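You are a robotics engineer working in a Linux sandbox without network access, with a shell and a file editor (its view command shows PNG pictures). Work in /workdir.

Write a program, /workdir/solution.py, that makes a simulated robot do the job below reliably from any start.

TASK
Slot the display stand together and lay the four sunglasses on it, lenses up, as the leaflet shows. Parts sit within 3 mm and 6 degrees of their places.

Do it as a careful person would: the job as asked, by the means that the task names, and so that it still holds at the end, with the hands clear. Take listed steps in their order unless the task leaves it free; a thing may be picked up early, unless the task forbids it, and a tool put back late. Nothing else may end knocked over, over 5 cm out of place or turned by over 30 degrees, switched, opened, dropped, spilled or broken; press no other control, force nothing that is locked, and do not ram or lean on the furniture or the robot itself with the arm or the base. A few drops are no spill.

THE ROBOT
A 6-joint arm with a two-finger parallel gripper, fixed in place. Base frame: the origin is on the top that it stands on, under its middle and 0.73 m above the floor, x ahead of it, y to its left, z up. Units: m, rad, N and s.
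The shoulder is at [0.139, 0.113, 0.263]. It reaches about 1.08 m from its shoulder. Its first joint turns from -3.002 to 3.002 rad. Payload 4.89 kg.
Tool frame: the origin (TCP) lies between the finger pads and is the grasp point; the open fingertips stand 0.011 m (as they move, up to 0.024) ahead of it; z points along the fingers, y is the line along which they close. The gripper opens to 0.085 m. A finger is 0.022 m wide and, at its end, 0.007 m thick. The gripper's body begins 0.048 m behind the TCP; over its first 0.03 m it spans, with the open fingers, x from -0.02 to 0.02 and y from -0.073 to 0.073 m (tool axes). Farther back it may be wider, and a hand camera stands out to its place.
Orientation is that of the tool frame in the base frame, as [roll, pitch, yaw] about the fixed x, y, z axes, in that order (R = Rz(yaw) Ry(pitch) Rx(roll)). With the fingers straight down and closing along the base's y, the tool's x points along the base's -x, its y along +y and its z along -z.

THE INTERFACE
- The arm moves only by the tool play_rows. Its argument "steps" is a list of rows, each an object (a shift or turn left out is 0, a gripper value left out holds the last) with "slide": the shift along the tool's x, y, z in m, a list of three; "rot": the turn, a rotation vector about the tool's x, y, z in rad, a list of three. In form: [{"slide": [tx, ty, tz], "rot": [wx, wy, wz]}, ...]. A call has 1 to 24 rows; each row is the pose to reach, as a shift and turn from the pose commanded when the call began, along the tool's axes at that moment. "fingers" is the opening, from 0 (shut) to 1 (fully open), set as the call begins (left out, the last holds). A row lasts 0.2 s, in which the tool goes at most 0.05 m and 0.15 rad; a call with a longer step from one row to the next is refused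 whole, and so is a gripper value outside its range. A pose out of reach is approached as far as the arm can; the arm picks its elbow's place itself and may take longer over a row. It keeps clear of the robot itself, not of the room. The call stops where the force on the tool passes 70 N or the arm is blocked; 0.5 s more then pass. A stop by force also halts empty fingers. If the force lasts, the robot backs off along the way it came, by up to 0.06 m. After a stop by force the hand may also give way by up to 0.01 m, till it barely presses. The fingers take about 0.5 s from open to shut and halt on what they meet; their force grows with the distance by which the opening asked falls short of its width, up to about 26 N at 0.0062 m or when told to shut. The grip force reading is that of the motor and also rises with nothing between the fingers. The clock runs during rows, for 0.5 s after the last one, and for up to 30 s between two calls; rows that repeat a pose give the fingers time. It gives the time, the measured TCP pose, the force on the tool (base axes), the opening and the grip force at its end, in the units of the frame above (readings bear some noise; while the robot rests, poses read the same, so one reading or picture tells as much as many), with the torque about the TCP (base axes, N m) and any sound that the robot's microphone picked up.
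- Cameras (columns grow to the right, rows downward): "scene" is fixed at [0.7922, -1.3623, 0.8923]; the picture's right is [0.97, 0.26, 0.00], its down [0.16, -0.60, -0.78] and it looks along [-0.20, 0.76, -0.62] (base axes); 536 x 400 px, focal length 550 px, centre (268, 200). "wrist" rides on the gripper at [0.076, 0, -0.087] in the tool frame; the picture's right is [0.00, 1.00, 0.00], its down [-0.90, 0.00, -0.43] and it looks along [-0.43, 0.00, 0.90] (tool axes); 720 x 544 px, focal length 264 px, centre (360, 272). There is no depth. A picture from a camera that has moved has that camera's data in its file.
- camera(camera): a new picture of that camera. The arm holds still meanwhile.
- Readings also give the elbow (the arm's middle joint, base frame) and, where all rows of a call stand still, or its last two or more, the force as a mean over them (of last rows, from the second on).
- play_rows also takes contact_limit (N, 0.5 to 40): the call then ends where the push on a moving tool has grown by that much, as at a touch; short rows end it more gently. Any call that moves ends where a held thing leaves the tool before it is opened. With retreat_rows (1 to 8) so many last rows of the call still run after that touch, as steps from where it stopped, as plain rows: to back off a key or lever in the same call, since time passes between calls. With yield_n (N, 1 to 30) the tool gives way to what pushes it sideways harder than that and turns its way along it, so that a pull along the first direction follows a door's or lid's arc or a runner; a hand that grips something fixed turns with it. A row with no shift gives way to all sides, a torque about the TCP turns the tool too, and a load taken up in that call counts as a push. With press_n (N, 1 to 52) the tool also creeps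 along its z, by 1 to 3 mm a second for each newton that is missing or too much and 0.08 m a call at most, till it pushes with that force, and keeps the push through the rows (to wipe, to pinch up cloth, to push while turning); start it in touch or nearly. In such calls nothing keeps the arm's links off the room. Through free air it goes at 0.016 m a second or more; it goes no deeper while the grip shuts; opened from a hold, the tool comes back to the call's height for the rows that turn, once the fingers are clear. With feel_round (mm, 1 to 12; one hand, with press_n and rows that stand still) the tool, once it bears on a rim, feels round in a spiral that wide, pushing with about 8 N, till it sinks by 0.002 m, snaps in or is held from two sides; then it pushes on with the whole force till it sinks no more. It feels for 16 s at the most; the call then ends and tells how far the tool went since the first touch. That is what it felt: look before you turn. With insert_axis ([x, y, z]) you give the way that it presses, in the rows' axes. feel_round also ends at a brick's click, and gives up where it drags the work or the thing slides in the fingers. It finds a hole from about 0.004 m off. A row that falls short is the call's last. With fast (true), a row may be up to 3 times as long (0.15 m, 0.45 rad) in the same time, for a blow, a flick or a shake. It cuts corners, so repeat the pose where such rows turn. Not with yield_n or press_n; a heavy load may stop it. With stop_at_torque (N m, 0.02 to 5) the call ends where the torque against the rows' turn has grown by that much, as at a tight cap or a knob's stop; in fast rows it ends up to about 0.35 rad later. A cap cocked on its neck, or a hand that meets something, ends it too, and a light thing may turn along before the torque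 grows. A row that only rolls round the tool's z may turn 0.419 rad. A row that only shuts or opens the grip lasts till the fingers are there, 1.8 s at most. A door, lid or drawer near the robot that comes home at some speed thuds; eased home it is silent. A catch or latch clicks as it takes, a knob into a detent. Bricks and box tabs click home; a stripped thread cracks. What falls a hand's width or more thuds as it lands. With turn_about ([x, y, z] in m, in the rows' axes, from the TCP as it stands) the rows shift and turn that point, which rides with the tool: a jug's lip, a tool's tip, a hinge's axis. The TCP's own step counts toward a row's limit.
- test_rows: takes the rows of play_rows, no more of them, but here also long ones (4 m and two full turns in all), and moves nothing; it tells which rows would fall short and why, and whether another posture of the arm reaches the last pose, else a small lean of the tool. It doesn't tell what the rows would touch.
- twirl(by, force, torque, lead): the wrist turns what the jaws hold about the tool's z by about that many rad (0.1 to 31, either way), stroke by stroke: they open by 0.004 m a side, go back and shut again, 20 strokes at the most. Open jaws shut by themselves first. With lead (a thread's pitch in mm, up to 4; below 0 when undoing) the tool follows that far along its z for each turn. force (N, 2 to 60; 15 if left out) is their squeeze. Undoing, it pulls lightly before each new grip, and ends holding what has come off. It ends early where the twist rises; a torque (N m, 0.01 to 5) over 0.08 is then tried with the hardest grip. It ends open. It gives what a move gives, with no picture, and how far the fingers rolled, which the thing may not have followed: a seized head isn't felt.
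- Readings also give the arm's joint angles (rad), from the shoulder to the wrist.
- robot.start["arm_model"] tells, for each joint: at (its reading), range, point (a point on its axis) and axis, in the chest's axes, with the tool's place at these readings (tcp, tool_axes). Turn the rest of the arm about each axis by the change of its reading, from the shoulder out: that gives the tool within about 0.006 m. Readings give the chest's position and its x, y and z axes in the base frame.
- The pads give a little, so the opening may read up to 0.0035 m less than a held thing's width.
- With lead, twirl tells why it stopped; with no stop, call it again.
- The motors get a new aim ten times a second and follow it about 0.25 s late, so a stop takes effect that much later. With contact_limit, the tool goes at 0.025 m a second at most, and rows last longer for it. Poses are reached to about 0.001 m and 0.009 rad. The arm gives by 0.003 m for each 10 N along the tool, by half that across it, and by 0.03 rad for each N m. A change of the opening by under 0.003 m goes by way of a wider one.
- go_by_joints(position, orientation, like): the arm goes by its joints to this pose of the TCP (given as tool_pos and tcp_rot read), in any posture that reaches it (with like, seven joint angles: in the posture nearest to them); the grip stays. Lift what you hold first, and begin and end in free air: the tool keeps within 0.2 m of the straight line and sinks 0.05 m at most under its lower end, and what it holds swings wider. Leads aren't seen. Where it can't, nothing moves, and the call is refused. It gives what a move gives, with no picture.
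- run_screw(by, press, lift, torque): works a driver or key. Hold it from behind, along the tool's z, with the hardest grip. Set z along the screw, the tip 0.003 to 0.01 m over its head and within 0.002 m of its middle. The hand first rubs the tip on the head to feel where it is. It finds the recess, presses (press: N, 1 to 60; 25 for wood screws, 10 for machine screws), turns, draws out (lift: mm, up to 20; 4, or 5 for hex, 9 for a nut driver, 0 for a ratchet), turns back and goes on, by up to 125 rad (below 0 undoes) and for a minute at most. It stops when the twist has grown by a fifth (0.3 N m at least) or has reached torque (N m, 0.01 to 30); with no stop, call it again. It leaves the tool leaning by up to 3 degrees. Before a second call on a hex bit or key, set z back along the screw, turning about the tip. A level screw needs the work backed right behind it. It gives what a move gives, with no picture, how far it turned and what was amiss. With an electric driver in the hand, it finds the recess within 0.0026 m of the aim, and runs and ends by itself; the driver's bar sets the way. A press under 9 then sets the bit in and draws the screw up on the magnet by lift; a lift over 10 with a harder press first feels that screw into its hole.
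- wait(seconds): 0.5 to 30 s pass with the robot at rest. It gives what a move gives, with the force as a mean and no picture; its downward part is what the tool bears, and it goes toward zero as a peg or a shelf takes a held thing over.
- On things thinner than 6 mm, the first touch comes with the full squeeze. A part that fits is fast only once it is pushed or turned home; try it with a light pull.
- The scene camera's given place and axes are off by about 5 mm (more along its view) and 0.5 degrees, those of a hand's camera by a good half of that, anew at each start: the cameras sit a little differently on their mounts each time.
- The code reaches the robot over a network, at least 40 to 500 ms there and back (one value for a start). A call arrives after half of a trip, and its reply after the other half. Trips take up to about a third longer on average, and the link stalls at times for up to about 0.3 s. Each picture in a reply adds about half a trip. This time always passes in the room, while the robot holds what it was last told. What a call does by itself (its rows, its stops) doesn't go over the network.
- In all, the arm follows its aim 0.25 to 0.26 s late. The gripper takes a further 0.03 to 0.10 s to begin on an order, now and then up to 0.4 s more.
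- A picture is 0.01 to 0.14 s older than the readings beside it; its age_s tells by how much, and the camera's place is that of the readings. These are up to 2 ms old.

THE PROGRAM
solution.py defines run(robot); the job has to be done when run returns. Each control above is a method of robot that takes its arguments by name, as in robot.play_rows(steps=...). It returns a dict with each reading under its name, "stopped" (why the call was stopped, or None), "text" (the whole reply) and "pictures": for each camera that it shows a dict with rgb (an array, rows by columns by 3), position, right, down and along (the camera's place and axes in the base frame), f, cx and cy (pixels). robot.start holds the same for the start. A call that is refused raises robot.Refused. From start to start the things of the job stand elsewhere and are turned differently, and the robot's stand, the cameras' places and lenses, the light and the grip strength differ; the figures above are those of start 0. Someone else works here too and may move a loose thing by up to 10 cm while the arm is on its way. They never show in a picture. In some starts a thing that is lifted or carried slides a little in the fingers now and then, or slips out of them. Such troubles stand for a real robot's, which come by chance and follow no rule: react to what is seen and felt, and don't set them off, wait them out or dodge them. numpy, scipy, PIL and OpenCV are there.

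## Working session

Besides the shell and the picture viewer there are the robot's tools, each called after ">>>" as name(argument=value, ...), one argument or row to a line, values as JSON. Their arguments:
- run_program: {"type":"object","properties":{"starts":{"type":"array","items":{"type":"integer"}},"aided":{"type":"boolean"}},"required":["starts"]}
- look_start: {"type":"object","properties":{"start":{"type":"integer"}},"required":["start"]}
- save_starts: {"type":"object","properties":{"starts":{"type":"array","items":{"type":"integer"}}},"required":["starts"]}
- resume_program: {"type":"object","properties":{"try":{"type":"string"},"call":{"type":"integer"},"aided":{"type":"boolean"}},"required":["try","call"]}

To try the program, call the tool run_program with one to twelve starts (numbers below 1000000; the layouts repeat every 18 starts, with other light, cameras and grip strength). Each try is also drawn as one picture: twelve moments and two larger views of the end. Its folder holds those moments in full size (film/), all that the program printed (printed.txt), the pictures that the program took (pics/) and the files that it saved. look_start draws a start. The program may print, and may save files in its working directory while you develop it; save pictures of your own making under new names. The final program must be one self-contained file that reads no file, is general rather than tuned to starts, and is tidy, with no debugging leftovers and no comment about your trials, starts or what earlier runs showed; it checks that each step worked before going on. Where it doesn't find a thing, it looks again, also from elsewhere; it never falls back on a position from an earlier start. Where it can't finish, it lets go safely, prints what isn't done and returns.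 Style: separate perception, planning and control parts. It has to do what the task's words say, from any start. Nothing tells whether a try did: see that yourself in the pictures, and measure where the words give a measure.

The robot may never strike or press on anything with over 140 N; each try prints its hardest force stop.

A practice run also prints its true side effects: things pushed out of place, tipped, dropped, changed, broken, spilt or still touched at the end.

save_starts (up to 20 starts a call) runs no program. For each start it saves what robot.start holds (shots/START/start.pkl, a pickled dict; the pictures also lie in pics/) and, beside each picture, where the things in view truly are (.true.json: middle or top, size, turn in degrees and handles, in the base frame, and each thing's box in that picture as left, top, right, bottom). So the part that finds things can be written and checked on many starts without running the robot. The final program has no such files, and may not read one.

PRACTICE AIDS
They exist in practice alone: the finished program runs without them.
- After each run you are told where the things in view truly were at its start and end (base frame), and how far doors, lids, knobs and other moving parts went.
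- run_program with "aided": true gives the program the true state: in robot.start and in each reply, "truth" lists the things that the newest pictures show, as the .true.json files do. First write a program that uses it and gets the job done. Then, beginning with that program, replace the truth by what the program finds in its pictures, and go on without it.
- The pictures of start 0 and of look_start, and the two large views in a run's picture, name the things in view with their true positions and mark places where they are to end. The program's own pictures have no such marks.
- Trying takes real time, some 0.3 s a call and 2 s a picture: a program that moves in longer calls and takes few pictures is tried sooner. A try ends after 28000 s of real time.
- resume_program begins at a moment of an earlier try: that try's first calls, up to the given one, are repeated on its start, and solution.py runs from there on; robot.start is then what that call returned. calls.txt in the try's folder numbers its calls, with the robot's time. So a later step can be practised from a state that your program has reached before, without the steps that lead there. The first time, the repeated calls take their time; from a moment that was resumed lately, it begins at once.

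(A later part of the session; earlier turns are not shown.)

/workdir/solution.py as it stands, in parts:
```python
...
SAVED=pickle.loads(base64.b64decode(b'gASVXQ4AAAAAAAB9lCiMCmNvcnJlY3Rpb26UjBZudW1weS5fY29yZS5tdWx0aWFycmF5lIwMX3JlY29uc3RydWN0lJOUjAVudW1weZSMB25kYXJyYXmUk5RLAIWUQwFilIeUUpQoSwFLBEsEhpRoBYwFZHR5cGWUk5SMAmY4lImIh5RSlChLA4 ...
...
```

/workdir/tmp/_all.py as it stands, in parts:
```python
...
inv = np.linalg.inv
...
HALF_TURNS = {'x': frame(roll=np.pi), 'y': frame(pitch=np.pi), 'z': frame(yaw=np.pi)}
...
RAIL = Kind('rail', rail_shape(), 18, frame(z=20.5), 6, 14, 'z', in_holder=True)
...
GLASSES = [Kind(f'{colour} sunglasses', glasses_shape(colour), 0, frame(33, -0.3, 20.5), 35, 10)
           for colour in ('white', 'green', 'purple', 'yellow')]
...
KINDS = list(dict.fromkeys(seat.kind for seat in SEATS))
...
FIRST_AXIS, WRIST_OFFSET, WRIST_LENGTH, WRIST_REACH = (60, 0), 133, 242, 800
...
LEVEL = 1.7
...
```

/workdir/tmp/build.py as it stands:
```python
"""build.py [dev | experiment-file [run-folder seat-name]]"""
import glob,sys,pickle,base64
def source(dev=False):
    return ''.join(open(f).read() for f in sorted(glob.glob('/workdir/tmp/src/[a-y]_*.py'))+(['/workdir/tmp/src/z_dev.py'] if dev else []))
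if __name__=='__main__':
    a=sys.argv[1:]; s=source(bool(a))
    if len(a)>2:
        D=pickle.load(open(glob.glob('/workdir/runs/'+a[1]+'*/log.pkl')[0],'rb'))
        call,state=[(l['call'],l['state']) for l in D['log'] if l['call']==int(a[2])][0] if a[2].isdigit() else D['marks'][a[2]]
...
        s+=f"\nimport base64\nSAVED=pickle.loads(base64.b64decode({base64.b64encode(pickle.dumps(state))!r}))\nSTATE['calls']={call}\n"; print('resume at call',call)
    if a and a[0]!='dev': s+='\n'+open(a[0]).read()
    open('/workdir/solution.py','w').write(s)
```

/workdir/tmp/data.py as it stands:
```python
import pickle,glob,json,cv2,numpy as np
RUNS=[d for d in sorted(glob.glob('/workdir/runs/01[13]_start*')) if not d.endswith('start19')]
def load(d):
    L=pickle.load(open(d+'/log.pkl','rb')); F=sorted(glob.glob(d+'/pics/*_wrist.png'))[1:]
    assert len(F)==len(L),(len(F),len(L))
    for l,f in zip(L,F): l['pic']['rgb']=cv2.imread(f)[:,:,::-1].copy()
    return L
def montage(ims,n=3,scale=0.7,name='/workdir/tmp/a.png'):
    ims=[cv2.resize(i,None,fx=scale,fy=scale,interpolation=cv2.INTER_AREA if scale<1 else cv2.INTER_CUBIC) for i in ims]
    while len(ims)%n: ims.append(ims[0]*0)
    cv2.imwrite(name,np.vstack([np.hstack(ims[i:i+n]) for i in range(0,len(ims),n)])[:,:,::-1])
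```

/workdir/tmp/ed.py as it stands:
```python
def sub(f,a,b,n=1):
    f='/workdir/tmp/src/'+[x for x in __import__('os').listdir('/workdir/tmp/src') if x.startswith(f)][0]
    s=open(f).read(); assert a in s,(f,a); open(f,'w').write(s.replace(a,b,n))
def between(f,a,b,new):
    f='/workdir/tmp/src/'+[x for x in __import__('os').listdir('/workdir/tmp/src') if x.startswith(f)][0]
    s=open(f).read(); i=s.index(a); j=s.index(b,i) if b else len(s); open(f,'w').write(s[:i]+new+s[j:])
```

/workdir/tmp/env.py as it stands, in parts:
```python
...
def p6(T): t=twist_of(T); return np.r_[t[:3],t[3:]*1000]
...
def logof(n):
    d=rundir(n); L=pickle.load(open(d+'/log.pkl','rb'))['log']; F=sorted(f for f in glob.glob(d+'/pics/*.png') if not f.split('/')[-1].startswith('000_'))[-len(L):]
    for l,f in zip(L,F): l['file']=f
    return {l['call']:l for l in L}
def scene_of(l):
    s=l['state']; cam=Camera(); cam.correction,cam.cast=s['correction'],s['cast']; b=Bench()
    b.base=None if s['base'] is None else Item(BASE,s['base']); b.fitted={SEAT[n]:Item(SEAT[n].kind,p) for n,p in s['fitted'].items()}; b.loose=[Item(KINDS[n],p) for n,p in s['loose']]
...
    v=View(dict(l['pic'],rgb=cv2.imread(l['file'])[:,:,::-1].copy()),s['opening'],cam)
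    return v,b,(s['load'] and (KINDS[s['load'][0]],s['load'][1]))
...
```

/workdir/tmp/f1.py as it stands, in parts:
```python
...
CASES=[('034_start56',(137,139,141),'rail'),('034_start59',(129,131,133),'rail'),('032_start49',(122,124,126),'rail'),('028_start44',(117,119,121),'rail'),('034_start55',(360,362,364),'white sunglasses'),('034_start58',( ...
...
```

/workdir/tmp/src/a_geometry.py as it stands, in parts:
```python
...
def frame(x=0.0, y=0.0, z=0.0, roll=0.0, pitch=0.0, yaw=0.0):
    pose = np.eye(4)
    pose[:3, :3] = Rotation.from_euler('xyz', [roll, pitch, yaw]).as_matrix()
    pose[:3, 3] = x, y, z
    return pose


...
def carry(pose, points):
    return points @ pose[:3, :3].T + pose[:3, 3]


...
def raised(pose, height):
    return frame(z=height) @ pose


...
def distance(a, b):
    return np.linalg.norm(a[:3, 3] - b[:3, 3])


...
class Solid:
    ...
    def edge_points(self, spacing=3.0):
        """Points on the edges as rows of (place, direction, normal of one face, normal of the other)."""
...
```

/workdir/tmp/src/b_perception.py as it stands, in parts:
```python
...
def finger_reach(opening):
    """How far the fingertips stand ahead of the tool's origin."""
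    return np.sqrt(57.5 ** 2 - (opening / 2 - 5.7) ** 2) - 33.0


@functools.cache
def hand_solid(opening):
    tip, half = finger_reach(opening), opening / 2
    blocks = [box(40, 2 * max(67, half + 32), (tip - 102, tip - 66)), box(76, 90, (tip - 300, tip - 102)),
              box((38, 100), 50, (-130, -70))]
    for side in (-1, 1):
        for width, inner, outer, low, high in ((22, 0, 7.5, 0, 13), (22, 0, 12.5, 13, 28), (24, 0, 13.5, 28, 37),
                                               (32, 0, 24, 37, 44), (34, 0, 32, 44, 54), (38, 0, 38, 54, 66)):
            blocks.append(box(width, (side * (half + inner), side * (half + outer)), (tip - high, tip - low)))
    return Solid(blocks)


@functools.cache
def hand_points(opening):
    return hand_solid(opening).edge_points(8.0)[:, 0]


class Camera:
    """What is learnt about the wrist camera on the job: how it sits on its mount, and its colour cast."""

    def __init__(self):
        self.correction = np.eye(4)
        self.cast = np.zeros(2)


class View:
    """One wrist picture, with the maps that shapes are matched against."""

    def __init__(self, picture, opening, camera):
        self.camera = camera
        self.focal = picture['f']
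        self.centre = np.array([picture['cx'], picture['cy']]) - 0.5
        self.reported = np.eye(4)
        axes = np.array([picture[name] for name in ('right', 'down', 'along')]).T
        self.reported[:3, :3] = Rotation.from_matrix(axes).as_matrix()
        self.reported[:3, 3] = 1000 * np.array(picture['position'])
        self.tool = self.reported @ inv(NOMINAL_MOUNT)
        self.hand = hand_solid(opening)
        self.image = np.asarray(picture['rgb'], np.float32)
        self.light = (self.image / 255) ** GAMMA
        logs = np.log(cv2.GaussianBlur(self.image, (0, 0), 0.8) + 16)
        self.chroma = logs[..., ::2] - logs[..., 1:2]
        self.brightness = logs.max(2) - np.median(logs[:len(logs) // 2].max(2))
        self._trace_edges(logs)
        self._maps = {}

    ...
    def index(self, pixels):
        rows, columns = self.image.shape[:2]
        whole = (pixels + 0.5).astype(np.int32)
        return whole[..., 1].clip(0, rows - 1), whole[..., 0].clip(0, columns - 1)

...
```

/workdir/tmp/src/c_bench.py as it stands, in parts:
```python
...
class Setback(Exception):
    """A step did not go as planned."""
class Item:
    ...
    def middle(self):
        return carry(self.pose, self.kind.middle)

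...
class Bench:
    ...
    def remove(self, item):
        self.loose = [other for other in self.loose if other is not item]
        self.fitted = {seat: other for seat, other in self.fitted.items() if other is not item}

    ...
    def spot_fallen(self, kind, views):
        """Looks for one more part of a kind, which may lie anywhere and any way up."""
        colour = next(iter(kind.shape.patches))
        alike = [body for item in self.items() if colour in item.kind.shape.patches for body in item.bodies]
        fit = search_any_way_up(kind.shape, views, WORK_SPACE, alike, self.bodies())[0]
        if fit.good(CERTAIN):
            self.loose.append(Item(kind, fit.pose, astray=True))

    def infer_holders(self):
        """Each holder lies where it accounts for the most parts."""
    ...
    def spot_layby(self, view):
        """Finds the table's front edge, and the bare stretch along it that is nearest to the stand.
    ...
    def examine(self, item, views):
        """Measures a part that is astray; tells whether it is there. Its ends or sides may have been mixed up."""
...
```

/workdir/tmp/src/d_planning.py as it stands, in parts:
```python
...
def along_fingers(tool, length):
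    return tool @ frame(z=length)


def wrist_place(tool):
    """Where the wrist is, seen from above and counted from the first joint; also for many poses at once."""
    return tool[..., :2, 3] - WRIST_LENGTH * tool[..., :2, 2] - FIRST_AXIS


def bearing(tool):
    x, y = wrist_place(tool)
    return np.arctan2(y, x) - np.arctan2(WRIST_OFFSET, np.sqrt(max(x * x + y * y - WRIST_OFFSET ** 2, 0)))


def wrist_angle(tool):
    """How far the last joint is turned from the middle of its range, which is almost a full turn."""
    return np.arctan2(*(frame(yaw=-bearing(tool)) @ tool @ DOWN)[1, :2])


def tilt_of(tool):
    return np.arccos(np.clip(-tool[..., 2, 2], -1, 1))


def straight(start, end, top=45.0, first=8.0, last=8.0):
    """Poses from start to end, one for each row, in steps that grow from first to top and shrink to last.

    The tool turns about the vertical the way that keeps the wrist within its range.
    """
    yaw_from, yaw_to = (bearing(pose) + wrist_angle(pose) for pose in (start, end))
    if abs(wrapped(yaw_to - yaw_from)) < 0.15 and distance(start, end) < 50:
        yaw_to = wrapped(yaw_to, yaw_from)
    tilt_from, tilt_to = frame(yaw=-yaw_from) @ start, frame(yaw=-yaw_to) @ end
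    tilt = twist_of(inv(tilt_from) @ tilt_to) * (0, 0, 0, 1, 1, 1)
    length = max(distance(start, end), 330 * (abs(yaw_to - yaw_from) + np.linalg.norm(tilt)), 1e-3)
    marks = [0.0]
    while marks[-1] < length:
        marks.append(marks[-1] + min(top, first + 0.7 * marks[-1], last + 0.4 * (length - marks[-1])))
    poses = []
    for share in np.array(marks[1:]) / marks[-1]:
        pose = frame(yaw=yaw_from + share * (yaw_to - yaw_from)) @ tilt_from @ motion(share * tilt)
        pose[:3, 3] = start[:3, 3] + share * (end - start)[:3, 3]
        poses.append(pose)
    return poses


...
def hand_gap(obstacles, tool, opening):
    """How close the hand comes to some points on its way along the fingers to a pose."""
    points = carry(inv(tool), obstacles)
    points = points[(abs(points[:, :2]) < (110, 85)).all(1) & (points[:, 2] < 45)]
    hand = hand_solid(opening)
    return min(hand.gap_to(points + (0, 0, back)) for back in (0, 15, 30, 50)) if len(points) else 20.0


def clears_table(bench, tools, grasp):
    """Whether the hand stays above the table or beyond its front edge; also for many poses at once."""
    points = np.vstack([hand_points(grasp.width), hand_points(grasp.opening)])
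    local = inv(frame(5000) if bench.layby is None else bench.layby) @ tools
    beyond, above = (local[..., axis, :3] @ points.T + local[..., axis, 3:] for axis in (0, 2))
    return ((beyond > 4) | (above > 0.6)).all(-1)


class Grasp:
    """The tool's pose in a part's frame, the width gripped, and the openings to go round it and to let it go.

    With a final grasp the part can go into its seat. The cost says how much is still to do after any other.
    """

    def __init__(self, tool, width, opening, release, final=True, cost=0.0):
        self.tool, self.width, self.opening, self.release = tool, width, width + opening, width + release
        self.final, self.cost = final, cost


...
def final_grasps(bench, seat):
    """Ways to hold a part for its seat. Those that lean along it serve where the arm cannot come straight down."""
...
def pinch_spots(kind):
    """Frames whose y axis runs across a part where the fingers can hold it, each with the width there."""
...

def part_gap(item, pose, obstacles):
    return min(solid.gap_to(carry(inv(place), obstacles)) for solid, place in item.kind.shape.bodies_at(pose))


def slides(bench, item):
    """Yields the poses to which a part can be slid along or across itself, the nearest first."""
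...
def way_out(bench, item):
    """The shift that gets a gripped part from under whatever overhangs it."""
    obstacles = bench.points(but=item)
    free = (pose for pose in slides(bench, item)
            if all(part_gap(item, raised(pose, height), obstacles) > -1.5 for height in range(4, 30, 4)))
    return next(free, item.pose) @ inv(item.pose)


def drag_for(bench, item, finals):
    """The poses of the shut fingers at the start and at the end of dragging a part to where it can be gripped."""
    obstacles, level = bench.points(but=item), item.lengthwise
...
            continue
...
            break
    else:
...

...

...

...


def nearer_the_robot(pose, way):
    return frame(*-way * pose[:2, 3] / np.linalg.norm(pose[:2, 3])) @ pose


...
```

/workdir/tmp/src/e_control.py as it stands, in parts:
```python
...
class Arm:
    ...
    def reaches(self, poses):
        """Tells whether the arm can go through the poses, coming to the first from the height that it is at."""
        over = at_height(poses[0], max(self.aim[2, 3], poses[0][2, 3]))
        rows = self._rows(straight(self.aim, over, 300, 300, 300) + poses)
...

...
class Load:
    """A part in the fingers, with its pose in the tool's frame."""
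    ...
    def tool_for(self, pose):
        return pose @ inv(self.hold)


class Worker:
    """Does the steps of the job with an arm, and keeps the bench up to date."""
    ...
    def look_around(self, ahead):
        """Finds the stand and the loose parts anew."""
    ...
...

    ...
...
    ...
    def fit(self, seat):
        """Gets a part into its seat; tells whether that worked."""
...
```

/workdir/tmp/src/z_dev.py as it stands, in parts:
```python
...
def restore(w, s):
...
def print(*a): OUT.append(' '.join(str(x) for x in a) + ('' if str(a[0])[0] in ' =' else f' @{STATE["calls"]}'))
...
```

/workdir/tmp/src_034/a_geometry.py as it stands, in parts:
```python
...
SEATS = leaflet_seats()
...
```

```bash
    options = [(pose, grasp) for _, pose, grasp in
               by_cost([item.pose @ turn for turn in item.kind.turns], finals + pinches(item.kind), 0.5)
               if clears_table(bench, pose @ grasp.tool, grasp) and hand_gap(item.points, pose @ grasp.tool, 85) > 0]
    options = options[:40]
    for slid in itertools.islice(slides(bench, item), 1, None):
        shift = slid @ inv(item.pose)
        middle = carry(shift, item.middle)
        if middle[0] < WORK_SPACE[0, 0] + 180 or carry(inv(bench.layby), middle)[0] > -20:
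            continue
        if any(hand_gap(obstacles, shift @ pose @ grasp.tool, grasp.opening + 4) > 0.6 for pose, grasp in options):
            break
    else:
        raise Setback(f'the {item.kind.name} cannot be gripped where it lies')

    def on_top(x, y):
        spot = carry(level, np.array([x, y, 0]))
        top = item.points[np.linalg.norm(item.points[:, :2] - spot[:2], axis=1) < 10, 2].max(initial=0)
        return looking_down(*spot[:2], top + finger_reach(0), wrapped(2 * heading(level)) / 2)

    def room(tool):
        return min(hand_gap(obstacles, frame(*share * shift[:2, 3]) @ tool, 0) for share in (0, 0.3, 0.6, 1))

    start = max((on_top(x, y) for x in (0, 25, -25) for y in (0, 3, -3, 6, -6, 9, -9)), key=lambda t: min(room(t), 3))
    return start, shift @ start


''')
sub('d_','BOARD_OVERHANG = 18.0\n','BOARD_OVERHANG = 18.0\nLEVEL = 1.7\n')
sub('d_','''def next_probe(''','''def viewpoints_round(item):
    """Two poses from which to look at a part that is astray."""
    level, length = item.lengthwise, item.kind.size.max()
    level = level @ frame(yaw=np.pi * (np.cos(heading(level) - bearing(level @ DOWN)) < 0))
    return [level @ frame(0.25 * length, side * 0.3 * length, 0.75 * length) @ DOWN for side in (1, -1)]


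def next_probe(''')
# ---------- control
sub('e_','''    def holds(self, kind):
        return abs(self.opening - kind.width) < min(kind.width / 2, 4)
''','''    def holds(self, grasp):
        return abs(self.opening - grasp.width) < min(grasp.width / 2, 4)
''')
sub('e_','self.holds(self.load.kind)','self.holds(self.load.grasp)')
sub('e_','''        reply = self.robot.play_rows(steps=self._rows(poses), **options)
''','''        try:
            reply = self.robot.play_rows(steps=self._rows(poses), **options)
        except self.robot.Refused as refusal:
            raise Setback(f'a move was refused: {refusal}') from refusal
''')
sub('e_','''        return self.follow(poses + poses[-1:], yield_n=30,''','''        poses = straight(self.aim, poses[0], 20, 20, 20)[:-1] + poses
        return self.follow(poses + poses[-1:], yield_n=30,''')
sub('e_','''    """A part in the fingers, with its pose in the tool's frame and the place that it was taken from."""

    def __init__(self, kind, grasp, hold, origin):
        self.kind, self.grasp, self.hold, self.origin = kind, grasp, hold, origin
''','''    """A part in the fingers, with its pose in the tool's frame."""

    def __init__(self, kind, grasp, hold):
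        self.kind, self.grasp, self.hold = kind, grasp, hold
''')
sub('e_',"points = [hand_solid(width).surface() for width in {arm.opening, opening or arm.opening}]","points = [hand_points(round(width)) for width in {arm.opening, opening or arm.opening}]")
sub('e_','''            bench.spot_loose(kind, wide)
''','''            bench.spot_loose(kind, wide)
        bench.infer_holders()
''')
between('e_','    def look_around(self','    # Putting it in','''    def look_around(self, ahead):
        """Finds the stand and the loose parts anew."""
        arm, bench = self.arm, self.bench
        x, y = bench.base.pose[:2, 3]
        places = [y, y - 240, y + 250] + ([] if bench.layby is None else [bench.layby[1, 3]])
        views = [self.look_from(looking_down(max(x, 380) + ahead, place, 330)) for place in places]
        bench.find_stand(views)
        held = arm.load and arm.load.kind
        for kind in KINDS:
            bench.spot_loose(kind, views, in_hand=kind is held)
        for kind in KINDS:
            if bench.missing(kind) > (kind is held):
                bench.spot_fallen(kind, views)

    def find_layby(self):
        """Looks for bare table at the front edge, beyond the kit."""
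        if self.bench.layby is None:
            self.bench.spot_layby(self.look_from(looking_down(580, self.bench.points()[:, 1].max() + 170, 280)))

    # Taking a part

    def find_part(self, seat):
        """Chooses a loose part for a seat, one that is astray before any other, and measures it from close by."""
        bench, kind = self.bench, seat.kind
        items = [item for item in bench.loose if item.kind is kind]
        if not items:
            raise Setback(f'no {kind.name} was found')
        item = min(items, key=lambda item: (not item.astray, distance(item.pose, bench.target(seat))))
        if item.astray:
            self.find_layby()
        else:
            item.pose = best_way_round(bench, item)
        for _ in range(3):
            expected = item.middle
            if item.astray:
                there = bench.examine(item, [self.look_from(tool, 20) for tool in viewpoints_round(item)])
            else:
                there = bench.locate(item, [self.look_from(viewpoint(bench, item), kind.width + 11)])
            if not there:
                break
            if np.linalg.norm(item.middle - expected) < 8:
                return item
        raise Setback(f'the {kind.name} is not where it was')

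    def choose_grasp(self, item, seat):
        """The best grasp that the arm can reach, if there is one. The part's pose is turned to suit it."""
        bench = self.bench
        in_the_open = bench.layby is not None and distance(item.pose, bench.layby) < 200
        ways = ways_to_take(bench, item, final_grasps(bench, seat), LEVEL if in_the_open else 0.7)
        for _, pose, grasp in itertools.islice(ways, 150):
            tool = nearer_the_robot(pose @ grasp.tool, 6)
            if self.arm.reaches([along_fingers(tool, -45), tool]):
                item.pose = pose
                return grasp
        return None

    def take(self, item, grasp):
        """Grips a part and lifts it out of its place. One that anybody could have moved gets a last look first."""
        arm, bench, kind = self.arm, self.bench, item.kind
        tool = item.pose @ grasp.tool
        shift = way_out(bench, item) if item.astray else np.eye(4)
        self.travel(along_fingers(tool, -45), grasp.opening)
        if not (kind.in_holder or item.astray or bench.still_there(item, arm.look())):
            raise Setback(f'the {kind.name} has been moved')
        if arm.move(tool, 5, settle=True, contact_limit=4):
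            if distance(arm.pose, tool) > 2:
                arm.move(along_fingers(tool, -45), 10, 2)
                raise Setback(f'the fingers met something on the way to the {kind.name}')
            arm.creep([along_fingers(arm.aim, -1.5)])
        hold = motion(twist_of(inv(arm.pose) @ tool) * (1, 0, 1, 0, 1, 0)) @ inv(grasp.tool)
        arm.set_fingers(0)
        if not arm.holds(grasp):
            arm.set_fingers(grasp.opening)
            arm.move(along_fingers(tool, -45), 10, 2)
            raise Setback(f'the fingers missed the {kind.name}')
        bench.remove(item)
        arm.load = Load(kind, grasp, hold)
        if shift[:2, 3].any():
            arm.move(raised(shift @ arm.aim, 1.5), 6, 2)
        arm.move(raised(arm.aim, 30), 10, 2)

    def drag_clear(self, item, seat):
        """Presses on a part that the fingers cannot get round, and drags it to where they can."""
        arm = self.arm
        start, end = drag_for(self.bench, item, final_grasps(self.bench, seat))
        self.travel(raised(start, 25), 0)
        arm.move(raised(start, 8), 4, contact_limit=3)
        if not arm.creep([raised(start, height) for height in np.arange(7, -6, -0.8)], 2):
            raise Setback(f'the {item.kind.name} is not where it was')
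        begin = arm.aim
        arm.press([begin] * 3 + straight(begin, at_height(end, begin[2, 3]), 5, 2, 2), 5)
        item.pose = frame(*(arm.aim - begin)[:2, 3]) @ item.pose
        arm.move(raised(arm.aim, 40), 10, 2)

    def lay_over(self, seat):
        """Lays the held part down at the lay-by, so that it can be taken in a better way."""
        arm, bench, load = self.arm, self.bench, self.arm.load
        self.find_layby()
        for pose, following in itertools.islice(layovers(bench, load, final_grasps(bench, seat)), 40):
            tool = load.tool_for(pose)
            if arm.reaches([tool, along_fingers(tool, -45)]) and arm.reaches([along_fingers(following, -45), following]):
                break
        else:
            raise Setback(f'there is no way to lay the {load.kind.name} down')
        self.travel(raised(tool, 25))
        if not arm.move(raised(tool, -8), 1.2, 1.2, contact_limit=1.5):
            raise Setback(f'the {load.kind.name} does not meet the table')
        self.let_go()
        bench.loose.append(Item(load.kind, pose, astray=True))

    def fetch(self, seat):
        """Gets a part into the fingers in such a way that it can go into its seat."""
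        for _ in range(8):
            if not self.arm.load:
                item = self.bench.fitted.get(seat) or self.find_part(seat)
                grasp = self.choose_grasp(item, seat)
                if grasp:
                    self.take(item, grasp)
                else:
                    self.find_layby()
                    self.drag_clear(item, seat)
            elif self.arm.load.grasp.final:
                return
            else:
                self.lay_over(seat)
        raise Setback(f'no good hold on the {seat.kind.name} was found')

''')
sub('e_','''        if not self.arm.load:
            self.take(item or self.find_part(seat), seat)
        self.put(seat)''','''        self.fetch(seat)
        self.put(seat)''')
sub('e_','''        """Sets down what is still held where it came from, and lifts the hand clear."""
        arm = self.arm
        if arm.load:
            self.travel(arm.load.tool_for(raised(arm.load.origin, 25)))
            arm.move(raised(arm.aim, -27), 5, contact_limit=3)
            self.let_go()
''','''        """Lays down what is still held, and lifts the hand clear."""
        if self.arm.load:
            self.lay_over(next(seat for seat in SEATS if seat.kind is self.arm.load.kind))
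''')
sub('c_','''    def align_with_rack(''','''    def still_there(self, item, view):
        fit = refine(item.kind.shape, item.pose, [view], (3, 3, 1, 0.02, 0.02, 0.03), self.bodies(but=item), (5, 3, 1.5))
        return fit.good(CERTAIN) and distance(fit.pose, item.pose) < 3

    def align_with_rack(''')
# ---------- dev
sub('z_',"loose=[(i.kind.name, i.pose) for i in b.loose],","loose=[(i.kind.name, i.pose) for i in b.loose], astray=[i.astray for i in b.loose], holders=[(list(HOLDERS).index(i.kind), i.pose) for i in b.holders], layby=b.layby,")
sub('z_',"vars(a.load.grasp), a.load.origin))","vars(a.load.grasp)))")
sub('z_',"    if s['load']: a.load = Load(K[s['load'][0]], Grasp(**s['load'][2]), s['load'][1], (s['load'] + (np.eye(4),))[3])","""    for i, flag in zip(b.loose, s.get('astray', [])): i.astray = flag
    b.holders = [Item(list(HOLDERS)[k], p) for k, p in s['holders']]; b.layby = s.get('layby')
    if s['load']:
        g = Grasp(np.eye(4), K[s['load'][0]].width, 0, 0); vars(g).update(s['load'][2]); a.load = Load(K[s['load'][0]], g, s['load'][1])""")
between('z_','def after_grasp(','wrap(Worker, \'choose_grasp\'','''def after_grasp(r, pre, w, item, seat):
    if r: print('    grasp', r.final, r.width, r.tool[:3, 3].round(), (100 * r.tool[:3, 2]).round(), 'cost', round(r.cost, 2), 'room', round(hand_gap(w.bench.points(item), item.pose @ r.tool, r.opening), 1), 'at', item.middle, 'tilt', round(tilt_of(item.pose @ r.tool), 2))
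    else: print('    no grasp', item.middle)
def after_examine(r, pre, b, item, views): print('  examine', STATE['calls'], r, item.middle, item.pose[:3, 0] * 100, item.pose[:3, 2] * 100)
def before_examine(*a): STATE['depth'] = STATE.get('depth', 0) + 1
def after_examine2(r, pre, *a): STATE['depth'] -= 1; after_examine(r, pre, *a)
wrap(Bench, 'examine', after_examine2, before_examine)
def after_any(r, pre, *a): print('    anyway', [fs(f) for f in r[:3]], r[0].pose[:3, 3])
wrap(None, 'search_any_way_up', after_any)
def after_layby(r, pre, b, v): print('    layby', p6(b.layby))
wrap(Bench, 'spot_layby', after_layby)
def after_lay(r, pre, w, seat): print('  laid', STATE['calls'], p6(inv(w.bench.layby) @ w.bench.loose[-1].pose), 'tool', p6(inv(w.bench.layby) @ w.arm.pose)[:3], 100 * w.arm.pose[:3, 2])
wrap(Worker, 'lay_over', after_lay)
def after_drag(r, pre, *a): print('  drag', r[0][:3, 3], r[1][:3, 3])
wrap(None, 'drag_for', after_drag)
def after_out(r, pre, *a): print('    way out', r[:2, 3])
wrap(None, 'way_out', after_out)
''')
sub('z_',"    if arm.load: foot = frame","    if arm.load and 'target' in STATE: foot = frame")
sub('z_',"    if limit and not arm.load: print","    if 'target' not in STATE: return\n    if limit and not arm.load: print")
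s=open('build.py').read()
s=s.replace("        s+=f\"\\nimport base64","""        if 'holders' not in state:
            import env; b=env.scene_of(env.logof(a[1])[[l['call'] for l in D['log'] if l['call']>20][0]])[1]; b.infer_holders()
            state['holders']=[(list(env.HOLDERS).index(i.kind),i.pose) for i in b.holders]
        s+=f\"\\nimport base64""")
open('build.py','w').write(s)
s=open('env.py').read()
s=s.replace("    v=View(dict(","    for i,f in zip(b.loose,s.get('astray',[])): i.astray=f\n    b.holders=[Item(list(HOLDERS)[k],p) for k,p in s.get('holders',[])]; b.layby=s.get('layby')\n    v=View(dict(")
open('env.py','w').write(s)
E
cat > f2.py <<'E'
from env import *
from f1 import CASES
L=logof('035_start56'); v,b,_=scene_of(list(L.values())[0]); t=time.time(); b.spot_layby(v); print(p6(b.layby),time.time()-t); LB=b.layby
for k in KINDLIST: t=time.time(); print(k.name,len(pinches(k)),round(time.time()-t,1),end='; ')
for run,calls,name in CASES[:4]:
    L=logof(run); views=[scene_of(L[c])[0] for c in calls]; b=scene_of(L[[c for c in L if c>calls[-1]][0]])[1]; kind=KINDS[name]
    b0=scene_of(L[[c for c in L if c>20][0]])[1]; b0.infer_holders(); b.holders=b0.holders; b.layby=LB
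    b.spot_fallen(kind,views); it=b.loose[-1]; b.examine(it,views); print('\n',run,it.astray,it.middle)
    if run.endswith('49'): it.pose=raised(it.pose,3-it.middle[2])
    seat=SEAT['rail of step 3']; F=final_grasps(b,seat); t=time.time()
    W=list(itertools.islice(ways_to_take(b,it,F,0.7),3)); print([(round(c,2),g.tool[:3,3].round(),g.tool[:3,2].round(2)) for c,p,g in W],round(time.time()-t,1))
    t=time.time(); print('out',way_out(b,it)[:2,3],round(time.time()-t,1))
    if not W: t=time.time(); s,e=drag_for(b,it,F); print('drag',s[:3,3],e[:3,3],round(time.time()-t,1)); continue
    g=W[0][2]; b.remove(it); load=Load(kind,g,inv(g.tool)); t=time.time()
    for pose,f in itertools.islice(layovers(b,load,F),3): T=load.tool_for(pose); print(p6(inv(LB)@pose),T[:3,3],T[:3,2],round(wrist_angle(T),2),f[:3,2])
    print(round(time.time()-t,1))
E
python3 f2.py
```

```text
[648.5  230.12  -0.    -0.    -0.    -1.91] 0.3687734603881836
cheek 723 4.0; rail 732 1.3; board 702 1.8; post 916 1.4; sign 376 2.0; white sunglasses 318 0.6; green sunglasses 318 0.6; purple sunglasses 318 0.6; yellow sunglasses 318 0.6; 
 034_start56 True [ 451.54 -353.83   78.84]
[(np.float64(2.46), array([ 67., -12.,   0.]), array([-0.26,  0.97, -0.  ])), (np.float64(2.46), array([ 67., -12.,   0.]), array([-0.26,  0.97, -0.  ])), (np.float64(2.5), array([ 64., -13.,   0.]), array([ 0.,  1., -0.]))] 0.0
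out [-0.  0.] 0.0
[  -35.08     0.46     3.   -1566.45  -137.05   137.05] [679.75 242.22  15.46] [-0.25 -0.04 -0.97] 0.0 [ 0. -0. -1.]
[  -35.       0.47     3.   -1570.8     -0.      -0.  ] [680.83 230.53  15.46] [-0.26  0.   -0.97] -0.14 [ 0. -0. -1.]
[  -35.16     0.44     3.   -1553.39  -273.9    273.9 ] [676.66 253.54  15.46] [-0.24 -0.09 -0.97] 0.14 [ 0. -0. -1.]
0.1

 034_start59 True [ 449.98 -453.5    89.03]
[(np.float64(2.57), array([64., 13., -0.]), array([ 0., -1.,  0.])), (np.float64(2.57), array([64., 13., -0.]), array([ 0., -1.,  0.])), (np.float64(2.63), array([61., 12., -0.]), array([ 0.26, -0.97,  0.  ]))] 0.0
out [ 0. -0.] 0.0
[ -35.16   -0.44    3.   1553.39 -273.9  -273.9 ] [673.43 207.74  15.9 ] [ 0. -0. -1.] 2.67 [ 0. -0. -1.]
[ -20.3    -0.36    3.   1500.88 -546.28 -546.28] [677.14 188.56  15.9 ] [ 0. -0. -1.] 2.35 [ 0. -0. -1.]
[ -20.24   -0.41    3.   1531.56 -410.38 -410.38] [683.62 197.64  15.9 ] [ 0. -0. -1.] 2.51 [ 0. -0. -1.]
0.1

 032_start49 True [ 336.85 -693.03    9.23]
[] 0.0
out [-0.  0.] 0.0Traceback (most recent call last):
  File "/workdir/tmp/f2.py", line 13, in <module>
    if not W: t=time.time(); s,e=drag_for(b,it,F); print('drag',s[:3,3],e[:3,3],round(time.time()-t,1)); continue
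                                 ~~~~~~~~^^^^^^^^
  File "/workdir/tmp/_all.py", line 1270, in drag_for
    raise Setback(f'the {item.kind.name} cannot be gripped where it lies')
_all.Setback: the rail cannot be gripped where it lies
```

```bash
cd /workdir/tmp; python3 - <<'E'
from ed import *
sub('b_','return hand_solid(opening).edge_points(8.0)[:, 0]','''hand = hand_solid(opening)
    return np.vstack([*map(corners, hand.blocks), hand.edge_points(10.0)[::3, 0]])''')
between('d_','def wrist_place(tool):','def straight(','''def wrist_place(tool):
    """Where the wrist is, seen from above and counted from the first joint. This and the next also take many poses."""
    return tool[..., :2, 3] - WRIST_LENGTH * tool[..., :2, 2] - FIRST_AXIS


def bearing(tool):
    x, y = np.moveaxis(wrist_place(tool), -1, 0)
    return np.arctan2(y, x) - np.arcsin(WRIST_OFFSET / np.maximum(np.hypot(x, y), WRIST_OFFSET))


def sideways(tool, axis):
    """How far one of the tool's axes points to the left of the plane in which the arm bends."""
    return tool[..., 1, axis] * np.cos(bearing(tool)) - tool[..., 0, axis] * np.sin(bearing(tool))


def wrist_angle(tool):
    """How far the last joint is turned from the middle of its range, which is almost a full turn."""
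    return np.arctan2(-sideways(tool, 0), sideways(tool, 1))


def tilt_of(tool):
    return np.arccos(np.clip(-tool[..., 2, 2], -1, 1))


def comfortable(tool):
    """Whether a pose keeps the arm from being stretched, and the wrist from its stops and from lying straight."""
    return ((np.linalg.norm(wrist_place(along_fingers(tool, -45)), axis=-1) < WRIST_REACH) & (tilt_of(tool) < LEVEL)
            & (abs(sideways(tool, 2)) < 0.95) & (abs(wrist_angle(tool)) < 2.8))


''')
between('d_','def clears_table(','class Grasp','''def clears_table(bench, tools, grasp):
    """Whether the hand, shut on a part or open round it, stays above the table or beyond its front edge."""
    points = hand_points(grasp.opening) + (0, 0, finger_reach(grasp.width) - finger_reach(grasp.opening))
    local = inv(frame(5000) if bench.layby is None else bench.layby) @ tools
    beyond, above = (local[..., axis, :3] @ points.T + local[..., axis, 3:] for axis in (0, 2))
    return ((beyond > 4) | (above > 0.6)).all(-1)


''')
sub('d_',"With a final grasp the part can go into its seat. The cost says how much is still to do after any other.","With a final grasp the part can go into its seat. The poorer a grasp is, the higher is its cost.")
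between('d_','@functools.cache\ndef pinches','def part_gap(','''@functools.cache
def pinches(kind):
    """Ways to hold a part from any side, which serve to move it."""
    grasps = []
    for (rank, (place, width)), side, depth, flip in itertools.product(
            enumerate(pinch_spots(kind)), np.radians(np.arange(0, 360, 15)), (11, 6, 1.8, 0.5), (0, np.pi)):
        tool = place @ frame(pitch=side) @ frame(z=depth - finger_reach(width), yaw=flip)
        if hand_gap(kind.points, tool, width + 7) > 1:
            cost = 0.2 + 0.02 * rank - depth / 60 + 0.2 * abs(np.sin(2 * side))
            grasps.append(Grasp(tool, width, 7, 10, final=False, cost=cost))
    return grasps


class Layovers:
    """How to get from any grasp on a part to a final one, by laying it down at the lay-by and taking it anew.

    It may stand upright there or lie flat. With the gripped end out over the table's edge, the hand can lie level.
    """

    def __init__(self, bench, kind, finals):
        self.bench, self.kind, self.grasps = bench, kind, finals + pinches(kind)
        self.poses, risks = map(np.array, zip(*self._resting_poses()))
        efforts = np.array([np.min([self._efforts(self.poses @ turn @ grasp.tool, grasp) for turn in kind.turns], 0)
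                            for grasp in self.grasps])
        costs, final = np.array([(grasp.cost, grasp.final) for grasp in self.grasps]).T
        self.to_do = np.where(final, 0, np.inf)
        for _ in range(3):
            self.onward = 1 + risks + (efforts + (costs + self.to_do)[:, None]).min(0)
            self.to_do = np.where(final, 0, (efforts + self.onward).min(1))

    def _resting_poses(self):
        """Yields each pose with the risk that the part tips over the edge."""
        sides = [frame(**{axis: turn}) for axis in ('roll', 'pitch') for turn in (np.pi / 2, -np.pi / 2)]
        for number, face in enumerate([np.eye(4), HALF_TURNS['x'], *sides]):
            points = carry(face, self.kind.points)
            if number == 0 or np.ptp(points[:, 2]) < self.kind.size.min() + 1:
                centred = frame(*-points.mean(0)[:2], -points[:, 2].min()) @ face
                for inside, yaw in itertools.product((120, 35, 20, 10), np.radians(np.arange(0, 360, 10))):
                    yield self.bench.layby @ frame(-inside, yaw=yaw) @ centred, 6 / inside

    def _efforts(self, tools, grasp):
        possible = comfortable(tools)
        possible[possible] = clears_table(self.bench, tools[possible], grasp)
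        return np.where(possible, TILT_COST * tilt_of(tools) + abs(wrist_angle(tools)) / 50, np.inf)

    def places_for(self, load):
        """Yields the poses in which to lay the held part down, the best first."""
        tools, obstacles = load.tool_for(self.poses), self.bench.points()
        costs = self._efforts(tools, load.grasp) + self.onward
        for k in np.argsort(costs)[:np.isfinite(costs).sum()]:
            if hand_gap(obstacles, tools[k], load.grasp.release) > 15:
                yield self.poses[k]


def by_cost(poses, grasps, to_do, most_tilt):
    """The pairs of one of a part's poses and a grasp that the arm may manage, the cheapest first."""
    tools = np.array(poses)[:, None] @ np.array([grasp.tool for grasp in grasps])
    costs = TILT_COST * tilt_of(tools) + [grasp.cost for grasp in grasps] + to_do
    possible = np.isfinite(costs) & (tilt_of(tools) < most_tilt) & ((tilt_of(tools) < 0.7) | comfortable(tools))
    return [(poses[i], grasps[k]) for i, k in sorted(zip(*np.nonzero(possible)), key=lambda pair: costs[pair])]


def ways_to_take(bench, item, grasps, to_do=0.0):
    """Yields the part's pose and a grasp for which the hand has room, the cheapest first."""
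    kind, obstacles = item.kind, bench.points(but=item)
    poses = [item.pose @ turn for turn in kind.turns] if item.astray else [item.pose]
    in_the_open = bench.layby is not None and distance(item.pose, bench.layby) < 200
    for pose, grasp in by_cost(poses, grasps, to_do, LEVEL if in_the_open else 0.7):
        tool = pose @ grasp.tool
        made_for_it = grasp.final and not item.astray and kind not in GLASSES
        if made_for_it or clears_table(bench, tool, grasp) and hand_gap(obstacles, tool, grasp.opening) > 0.6:
            yield pose, grasp


''')
sub('d_','LEVEL = 1.7\n','LEVEL, TILT_COST = 1.7, 0.7\n')
sub('d_','def drag_for(bench, item, finals):','def drag_for(bench, item, layovers):')
between('d_','    options = [(pose, grasp) for _, pose, grasp in','    for slid in','''    options = by_cost([item.pose @ turn for turn in item.kind.turns], layovers.grasps, layovers.to_do, 0.5)
    options = [(pose, grasp) for pose, grasp in options if clears_table(bench, pose @ grasp.tool, grasp)][:40]
''')
between('e_','    def choose_grasp(self','    def take(self','''    def layovers(self, seat):
        self.find_layby()
        return Layovers(self.bench, seat.kind, final_grasps(self.bench, seat))

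    def first_in_reach(self, item, ways):
        """The first grasp that the arm can reach, if there is one. The part's pose is turned to suit it."""
        for pose, grasp in itertools.islice(ways, 150):
            tool = nearer_the_robot(pose @ grasp.tool, 6)
            if self.arm.reaches([along_fingers(tool, -45), tool]):
                item.pose = pose
                return grasp
        return None

    def choose_grasp(self, item, seat):
        """A final grasp if possible, or else the one that leads to it soonest."""
        grasp = self.first_in_reach(item, ways_to_take(self.bench, item, final_grasps(self.bench, seat)))
        if grasp:
            return grasp
        layovers = self.layovers(seat)
        return self.first_in_reach(item, ways_to_take(self.bench, item, layovers.grasps, layovers.to_do))

''')
sub('e_',"drag_for(self.bench, item, final_grasps(self.bench, seat))","drag_for(self.bench, item, self.layovers(seat))")
between('e_','''        self.find_layby()
        for pose, following''','        else:\n            raise Setback(f\'there is no way','''        for pose in itertools.islice(self.layovers(seat).places_for(load), 40):
            tool = load.tool_for(pose)
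            if arm.reaches([tool, along_fingers(tool, -45)]):
                break
''')
sub('e_','''                    self.find_layby()
                    self.drag_clear''','''                    self.drag_clear''')
sub('e_','''        if item.astray:
            self.find_layby()
        else:
''','''        if not item.astray:
''')
E
cat > f2.py <<'E'
from env import *
from f1 import CASES
L=logof('035_start56'); v,b,_=scene_of(list(L.values())[0]); b.spot_layby(v); LB=b.layby
for run,calls,name in CASES[:4]:
    L=logof(run); views=[scene_of(L[c])[0] for c in calls]; b=scene_of(L[[c for c in L if c>calls[-1]][0]])[1]; kind=KINDS[name]
    b0=scene_of(L[[c for c in L if c>20][0]])[1]; b0.infer_holders(); b.holders=b0.holders; b.layby=LB
    b.spot_fallen(kind,views); it=b.loose[-1]; b.examine(it,views); print('\n',run,it.astray,it.middle)
    if run.endswith('49'): it.pose=raised(it.pose,3-it.middle[2]); print(it.pose,[p6(inv(h.pose)@it.pose)[:3] for h in b.holders])
    seat=SEAT['rail of step 3']; t=time.time(); LO=Layovers(b,kind,final_grasps(b,seat)); print(round(time.time()-t,1))
    W=list(itertools.islice(ways_to_take(b,it,LO.grasps,LO.to_do),3)); print([(LO.to_do[LO.grasps.index(g)].round(2),g.tool[:3,3].round(),g.tool[:3,2].round(2)) for p,g in W])
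    t=time.time(); print('out',way_out(b,it)[:2,3],round(time.time()-t,1))
    if not W:
        S=list(slides(b,it)); print(len(S),np.array([s[:2,3] for s in S[-4:]]))
        try: t=time.time(); s,e=drag_for(b,it,LO); print('drag',s[:3,3],e[:3,3],round(time.time()-t,1))
        except Setback as e: print(e)
        continue
    g=W[0][1]; b.remove(it); load=Load(kind,g,inv(g.tool))
    for pose in itertools.islice(LO.places_for(load),2): T=load.tool_for(pose); print((inv(LB)@pose)[:3,3],pose[:3,2],T[:3,3],T[:3,2],round(wrist_angle(T),2))
E
python3 f2.py
```

```text
 034_start56 True [ 451.54 -353.83   78.84]
2.0
[(np.float64(2.3), array([ 64., -13.,   0.]), array([ 0.,  1., -0.])), (np.float64(2.3), array([ 67., -12.,   0.]), array([-0.26,  0.97, -0.  ])), (np.float64(2.3), array([ 64., -18.,   0.]), array([ 0.,  1., -0.]))]
out [-0.  0.] 0.0
[-35.  -0.  14.] [-0.  0.  1.] [678.76 228.47  14.  ] [-0.17  0.99 -0.  ] -1.57
[-35.  -0.  14.] [-0.  0.  1.] [678.07 239.83  14.  ] [-0.34  0.94 -0.  ] -1.57

 034_start59 True [ 449.98 -453.5    89.03]
0.7
[(np.float64(2.3), array([ 64., -22.,   0.]), array([ 0.,  1., -0.])), (np.float64(2.3), array([ 64., -23.,   0.]), array([ 0.,  1., -0.])), (np.float64(2.3), array([ 70., -21.,   0.]), array([-0.26,  0.97, -0.  ]))]
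out [ 0. -0.] 0.0
[-35.  -0.  14.] [-0.  0.  1.] [680.34 219.41  14.  ] [-0.17  0.99 -0.  ] -1.57
[-35.  -0.  14.] [-0.  0.  1.] [681.2  231.18  14.  ] [-0.34  0.94 -0.  ] -1.57

 032_start49 True [ 336.85 -693.03    9.23]
[[  -1.      0.05    0.04  336.88]
 [  -0.05   -0.2    -0.98 -693.49]
 [  -0.04   -0.98    0.21    3.1 ]
 [   0.      0.      0.      1.  ]] [array([-85.69,  53.02,   3.1 ]), array([110.62,  78.98,   3.1 ]), array([  10.9 , -578.39,    3.1 ])]
0.7
[]
out [-0.  0.] 0.0
350 [[  12.33 -710.75]
 [  13.6  -726.95]
 [  11.88 -694.51]
 [ 661.42 -676.22]]
the rail cannot be gripped where it lies

 028_start44 True [ 509.65 -750.49   12.48]
0.7
[]
out [-0.  0.] 0.0
1 [[ 509.65 -750.03]]
the rail cannot be gripped where it lies
```

```bash
cd /workdir/tmp; cat > e12.py <<'E'
def experiment(robot):
    w = Worker(robot); restore(w, SAVED); arm = w.arm
    w.look_around(0)
    seat = [s for s in SEATS if s not in w.bench.fitted][0]
    print('result', w.fit(seat))
E
python3 build.py e12.py 034_start56 137
```

```text
resume at call 137
```

>>> resume_program(
  try="034_start56",
  call=137,
  aided=true,
)

```text
start 56: the program ran to its end; ended at 1100 s after 514 calls; force stops 0; side effects: none; picture: runs/036_start56/film.png
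truly, at the start (base frame, m): stand base middle [0.435, -0.34, 0.009], turned 89.0 degrees; stepped cheek middle [0.422, -0.014, 0.057], turned 89.0 degrees; forked post middle [0.595, -0.01, 0.075], turned 89.0 degrees; stepped cheek middle [0.423, 0.022, 0.057], turned 89.0 degrees; forked post middle [0.596, 0.046, 0.075], turned 89.0 degrees; mirror sign middle [0.441, 0.059, 0.054], turned 179.0 degrees; front rail middle [0.535, -0.669, 0.018], turned 180.0 degrees; shelf board middle [0.534, -0.576, 0.015], turned 178.0 degrees; white sunglasses middle [0.518, -0.125, 0.013], turned 177.0 degrees; front rail middle [0.363, -0.668, 0.018], turned 180.0 degrees; shelf board middle [0.348, -0.569, 0.015], turned 178.0 degrees; green sunglasses middle [0.34, -0.204, 0.013], turned 172.0 degrees; front rail middle [0.536, -0.633, 0.018], turned 180.0 degrees; shelf board middle [0.537, -0.496, 0.015], turned 178.0 degrees; purple sunglasses middle [0.546, -0.189, 0.013], turned -171.0 degrees; front rail middle [0.364, -0.632, 0.018], turned 180.0 degrees
truly, at the end (base frame, m): stand base middle [0.435, -0.34, 0.009], turned 89.0 degrees; stepped cheek middle [0.445, -0.29, 0.057], turned 89.0 degrees; forked post middle [0.595, -0.01, 0.075], turned 89.0 degrees; stepped cheek middle [0.444, -0.39, 0.057], turned 89.0 degrees; forked post middle [0.596, 0.046, 0.075], turned 89.0 degrees; mirror sign middle [0.441, 0.059, 0.054], turned 179.0 degrees; front rail middle [0.535, -0.669, 0.018], turned 180.0 degrees; shelf board middle [0.534, -0.576, 0.015], turned 178.0 degrees; white sunglasses middle [0.518, -0.125, 0.013], turned 177.0 degrees; front rail middle [0.439, -0.339, 0.082], turned -91.0 degrees; shelf board middle [0.348, -0.569, 0.015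], turned 178.0 degrees; green sunglasses middle [0.34, -0.204, 0.013], turned 172.0 degrees; front rail middle [0.565, -0.341, 0.038], turned 89.0 degrees; shelf board middle [0.537, -0.496, 0.015], turned 178.0 degrees; purple sunglasses middle [0.546, -0.189, 0.013], turned -171.0 degrees; front rail middle [0.502, -0.34, 0.06], turned 89.0 degrees
rail of step 3: no good hold on the rail was found @264
rail of step 3: no good hold on the rail was found @401
rail of step 3: no good hold on the rail was found @525
result True @651
end calls 651 clock 1099.3 cpu 71 @651
```

```bash
cd /workdir/runs; d=$(ls -d 0* | tail -1); grep -v "^    \(refine\|search\|length\)" $d/trace.txt | cut -c1-170 | head -50
```

```text
    anyway ['0.84,0.84*0.97/610', '0.84,0.83*0.97/610', '0.84,0.83*0.97/610'] [ 451.9 -353.8   79.1]
== rail of step 3 call 143 clock 309.9 cpu 5
  examine 147 True [ 451.5 -353.8   79.2] [ 27.5  94.8 -16. ] [ 96.1 -26.8   6.7]
    layby [648.6 234.3  -0.    0.   -0.   -3.8]
    grasp False 28 [ 64. -13.   0.] [  0. 100.  -0.] cost 0.02 room 3.8 at [ 451.5 -353.8   79.2] tilt 0.17
    way out [0. 0.]
    fingers 0 28.2 [-0.2 -0.2 -0.2]
    fingers 38 37.8 [ 0.  -0.3  0.7]
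  laid 171 [  -34.8     0.4     3.  -1553.4   273.9  -273.9] tool [ 25.2 -20.7  60.4] [  -0.1   -0.1 -100. ]
  examine 176 True [613.7 234.8   2.4] [-93.8  34.8   0.1] [34.7 93.5  7.1]
    grasp False 28 [ 64. -13.   0.] [  0. 100.  -0.] cost 0.02 room 20.0 at [613.7 234.8   2.4] tilt 0.07
    way out [0. 0.]
    fingers 0 28.1 [ 0.6 -0.4  0.5]
    fingers 38 37.6 [-0.2  0.3  0.2]
  laid 200 [  -34.8     0.4     3.  -1553.4   273.9  -273.9] tool [ 24.7 -20.8  61.2] [  -0.1    0.2 -100. ]
  examine 205 True [613.6 233.5   2.6] [ 94.1 -34.    0. ] [33.9 93.8  7.1]
    grasp False 28 [ 61. -12.   0.] [26. 97. -0.] cost 0.12 room 20.0 at [613.6 233.5   2.6] tilt 0.27
    way out [0. 0.]
    fingers 0 28.1 [-0.7 -0.8  0.7]
    fingers 38 37.9 [ 0.2 -0.2  0.2]
  laid 231 [  -34.8     0.4     3.  -1553.4   273.9  -273.9] tool [ 11.4 -15.8  59.4] [ 24.1  -9.3 -96.6]
  examine 237 True [613.8 234.3   2.8] [ 93.9 -34.5  -0. ] [34.4 93.6  8.1]
    grasp False 28 [ 61. -12.   0.] [26. 97. -0.] cost 0.12 room 20.0 at [613.8 234.3   2.8] tilt 0.27
    way out [0. 0.]
    fingers 0 28.6 [0.3 0.1 0.6]
    fingers 38 37.7 [-0.7 -0.2  0.8]
  laid 264 [  -34.8     0.4     3.  -1553.4   273.9  -273.9] tool [ 11.4 -16.3  59.8] [ 24.   -8.7 -96.7]
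rail of step 3: no good hold on the rail was found @264
    anyway ['0.99,0.97*0.94/592', '0.99,0.97*0.94/592', '0.98,0.97*0.94/592'] [613.7 234.4   3.1]
  examine 279 True [613.5 233.7   2.8] [-94.1  33.8   0.1] [33.7 93.8  8. ]
    grasp False 28 [ 64. -13.   0.] [  0. 100.  -0.] cost 0.02 room 20.0 at [613.5 233.7   2.8] tilt 0.08
    way out [ 0. -0.]
    fingers 0 28.1 [0.3 0.6 0.5]
    fingers 38 37.7 [0.4 0.  0.8]
  laid 303 [  -34.8     0.4     3.  -1553.4   273.9  -273.9] tool [ 26.  -21.3  61. ] [   0.1   -0.2 -100. ]
  examine 308 True [613.4 234.4   2.5] [-94.1  34.    0.1] [33.9 93.8  6.8]
    grasp False 28 [ 61. -12.   0.] [26. 97. -0.] cost 0.12 room 20.0 at [613.4 234.4   2.5] tilt 0.27
    way out [0. 0.]
    fingers 0 28.0 [ 0.6 -0.6  0.4]
    fingers 38 37.7 [ 0.4 -0.1 -0.2]
  laid 335 [  -34.8     0.4     3.  -1553.4   273.9  -273.9] tool [ 11.1 -15.9  59.2] [ 24.2  -9.2 -96.6]
  examine 341 True [613.8 234.5   2.1] [-94.1  33.9  -0.2] [33.8 94.   4.9]
    grasp False 28 [ 61. -12.   0.] [26. 97. -0.] cost 0.12 room 20.0 at [613.8 234.5   2.1] tilt 0.27
    way out [ 0. -0.]
    fingers 0 28.1 [-1.   0.1 -1.5]
    fingers 38 37.6 [-0.5 -0.1  0.4]
  laid 368 [  -34.8     0.4     3.  -1553.4   273.9  -273.9] tool [ 10.8 -15.8  59. ] [ 24.4  -9.2 -96.5]
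  examine 374 True [613.5 234.3   2.8] [ 94.  -34.1   0.1] [34.  93.7  7.8]
    grasp False 28 [ 61. -12.   0.] [26. 97. -0.] cost 0.12 room 20.0 at [613.5 234.3   2.8] tilt 0.27
    way out [ 0. -0.]
```

```bash
cd /workdir/runs; d=$(ls -d 0* | tail -1); grep -v "^    \(refine\|search\|length\)" $d/trace.txt | cut -c1-170 | tail -22; sed -n 152,172p $d/calls.txt | tr '\n' ';'; cd ../tmp; cat > f3.py <<'E'
from env import *
L=logof('036_start56'); v,b,_=scene_of(L[176]); it=b.loose[-1]; seat=SEAT['rail of step 3']
LO=Layovers(b,RAIL,final_grasps(b,seat)); p,g=next(ways_to_take(b,it,LO.grasps,LO.to_do)); b.remove(it); load=Load(RAIL,g,inv(g.tool))
tools=load.tool_for(LO.poses); c=LO._efforts(tools,g)+LO.onward
for k in np.argsort(c)[:12]: print(c[k].round(2),tools[k][:3,3],tools[k][:3,2],hand_gap(b.points(),tools[k],38).round(),wrist_angle(tools[k]).round(2),sideways(tools[k],2).round(2))
E
python3 f3.py
```

```text
    way out [ 0. -0.]
    fingers 0 27.9 [0.4 0.1 1.1]
    fingers 38 37.7 [-0.5 -0.7  0.5]
  laid 595 [  -34.8     0.4     3.  -1553.4   273.9  -273.9] tool [ 10.6 -16.9  59.4] [ 24.5  -9.3 -96.5]
  examine 601 True [613.9 233.8   2.5] [ 94.2 -33.5   0.1] [33.4 94.   7.3]
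    grasp False 28 [ 67. -12.   0.] [-26.  97.  -0.] cost 0.12 room 20.0 at [613.9 233.8   2.5] tilt 0.27
    way out [0. 0.]
    fingers 0 28.1 [-0.3 -0.1  0.4]
    fingers 38 37.8 [ 0.  -0.2 -0.4]
  laid 623 [-20.    0.   14.   -0.    0.  349.1] tool [ 73.3 -26.4  13.6] [-57.1  82.1  -0. ]
  examine 629 True [629.5 233.4  14.1] [-94.  -34.   -0.8] [ -0.4  -1.1 100. ]
    grasp True 6 [ 0.  0. 20.] [   0.    0. -100.] cost 0.0 room 20.0 at [629.5 233.4  14.1] tilt 0.01
    way out [-0. -0.]
    fingers 0 6.3 [ 0.1 -0.7  1.4]
    peck 643 1 [ 11.6  -9.9  18.3  -1.2 -31.3   2.7] [ 0.  -0.7  0.2]
    hold [ 0.3  0.2  2.6 -0.4 -1.3  0.8]
    peck 646 0 [  0.3   0.5   2.4  -1.2 -31.3   3.1] [-1.1 -0.6 -0.7]
    peck 647 1 [-0.7  0.2 -0.3 -3.2  0.7  5.1] [-0.3 -0.1  1.4]
    fingers 16 16.1 [ 0.5  0.1 -0.7]
  placed rail of step 3 True [ 0.1 -0.2  0.  -3.4  0.  -2.7]
result True @651
end calls 651 clock 1099.3 cpu 71 @651
152 337.3 s play_rows;153 340.1 s play_rows;154 341.4 s play_rows;155 343.0 s play_rows;156 343.9 s test_rows;157 344.1 s test_rows;158 344.2 s test_rows;159 344.4 s test_rows;160 344.5 s test_rows;161 344.7 s test_rows;162 344.8 s test_rows;163 345.0 s test_rows;164 345.1 s test_rows;165 345.3 s test_rows;166 347.0 s play_rows;167 352.0 s play_rows;168 359.2 s play_rows;169 364.5 s play_rows;170 365.8 s play_rows;171 367.6 s play_rows;172 373.1 s play_rows;2.3 [678.81 232.58  14.  ] [-0.17  0.99  0.  ] 54.0 -1.57 0.93Traceback (most recent call last):
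  File "/workdir/tmp/f3.py", line 5, in <module>
    for k in np.argsort(c)[:12]: print(c[k].round(2),tools[k][:3,3],tools[k][:3,2],hand_gap(b.points(),tools[k],38).round(),wrist_angle(tools[k]).round(2),sideways(tools[k],2).round(2))
                                                                                   ^^^^^^^^^^^^^^^^^^^^^^^^^^^^^^^^^^^^^^
AttributeError: 'float' object has no attribute 'round'
```

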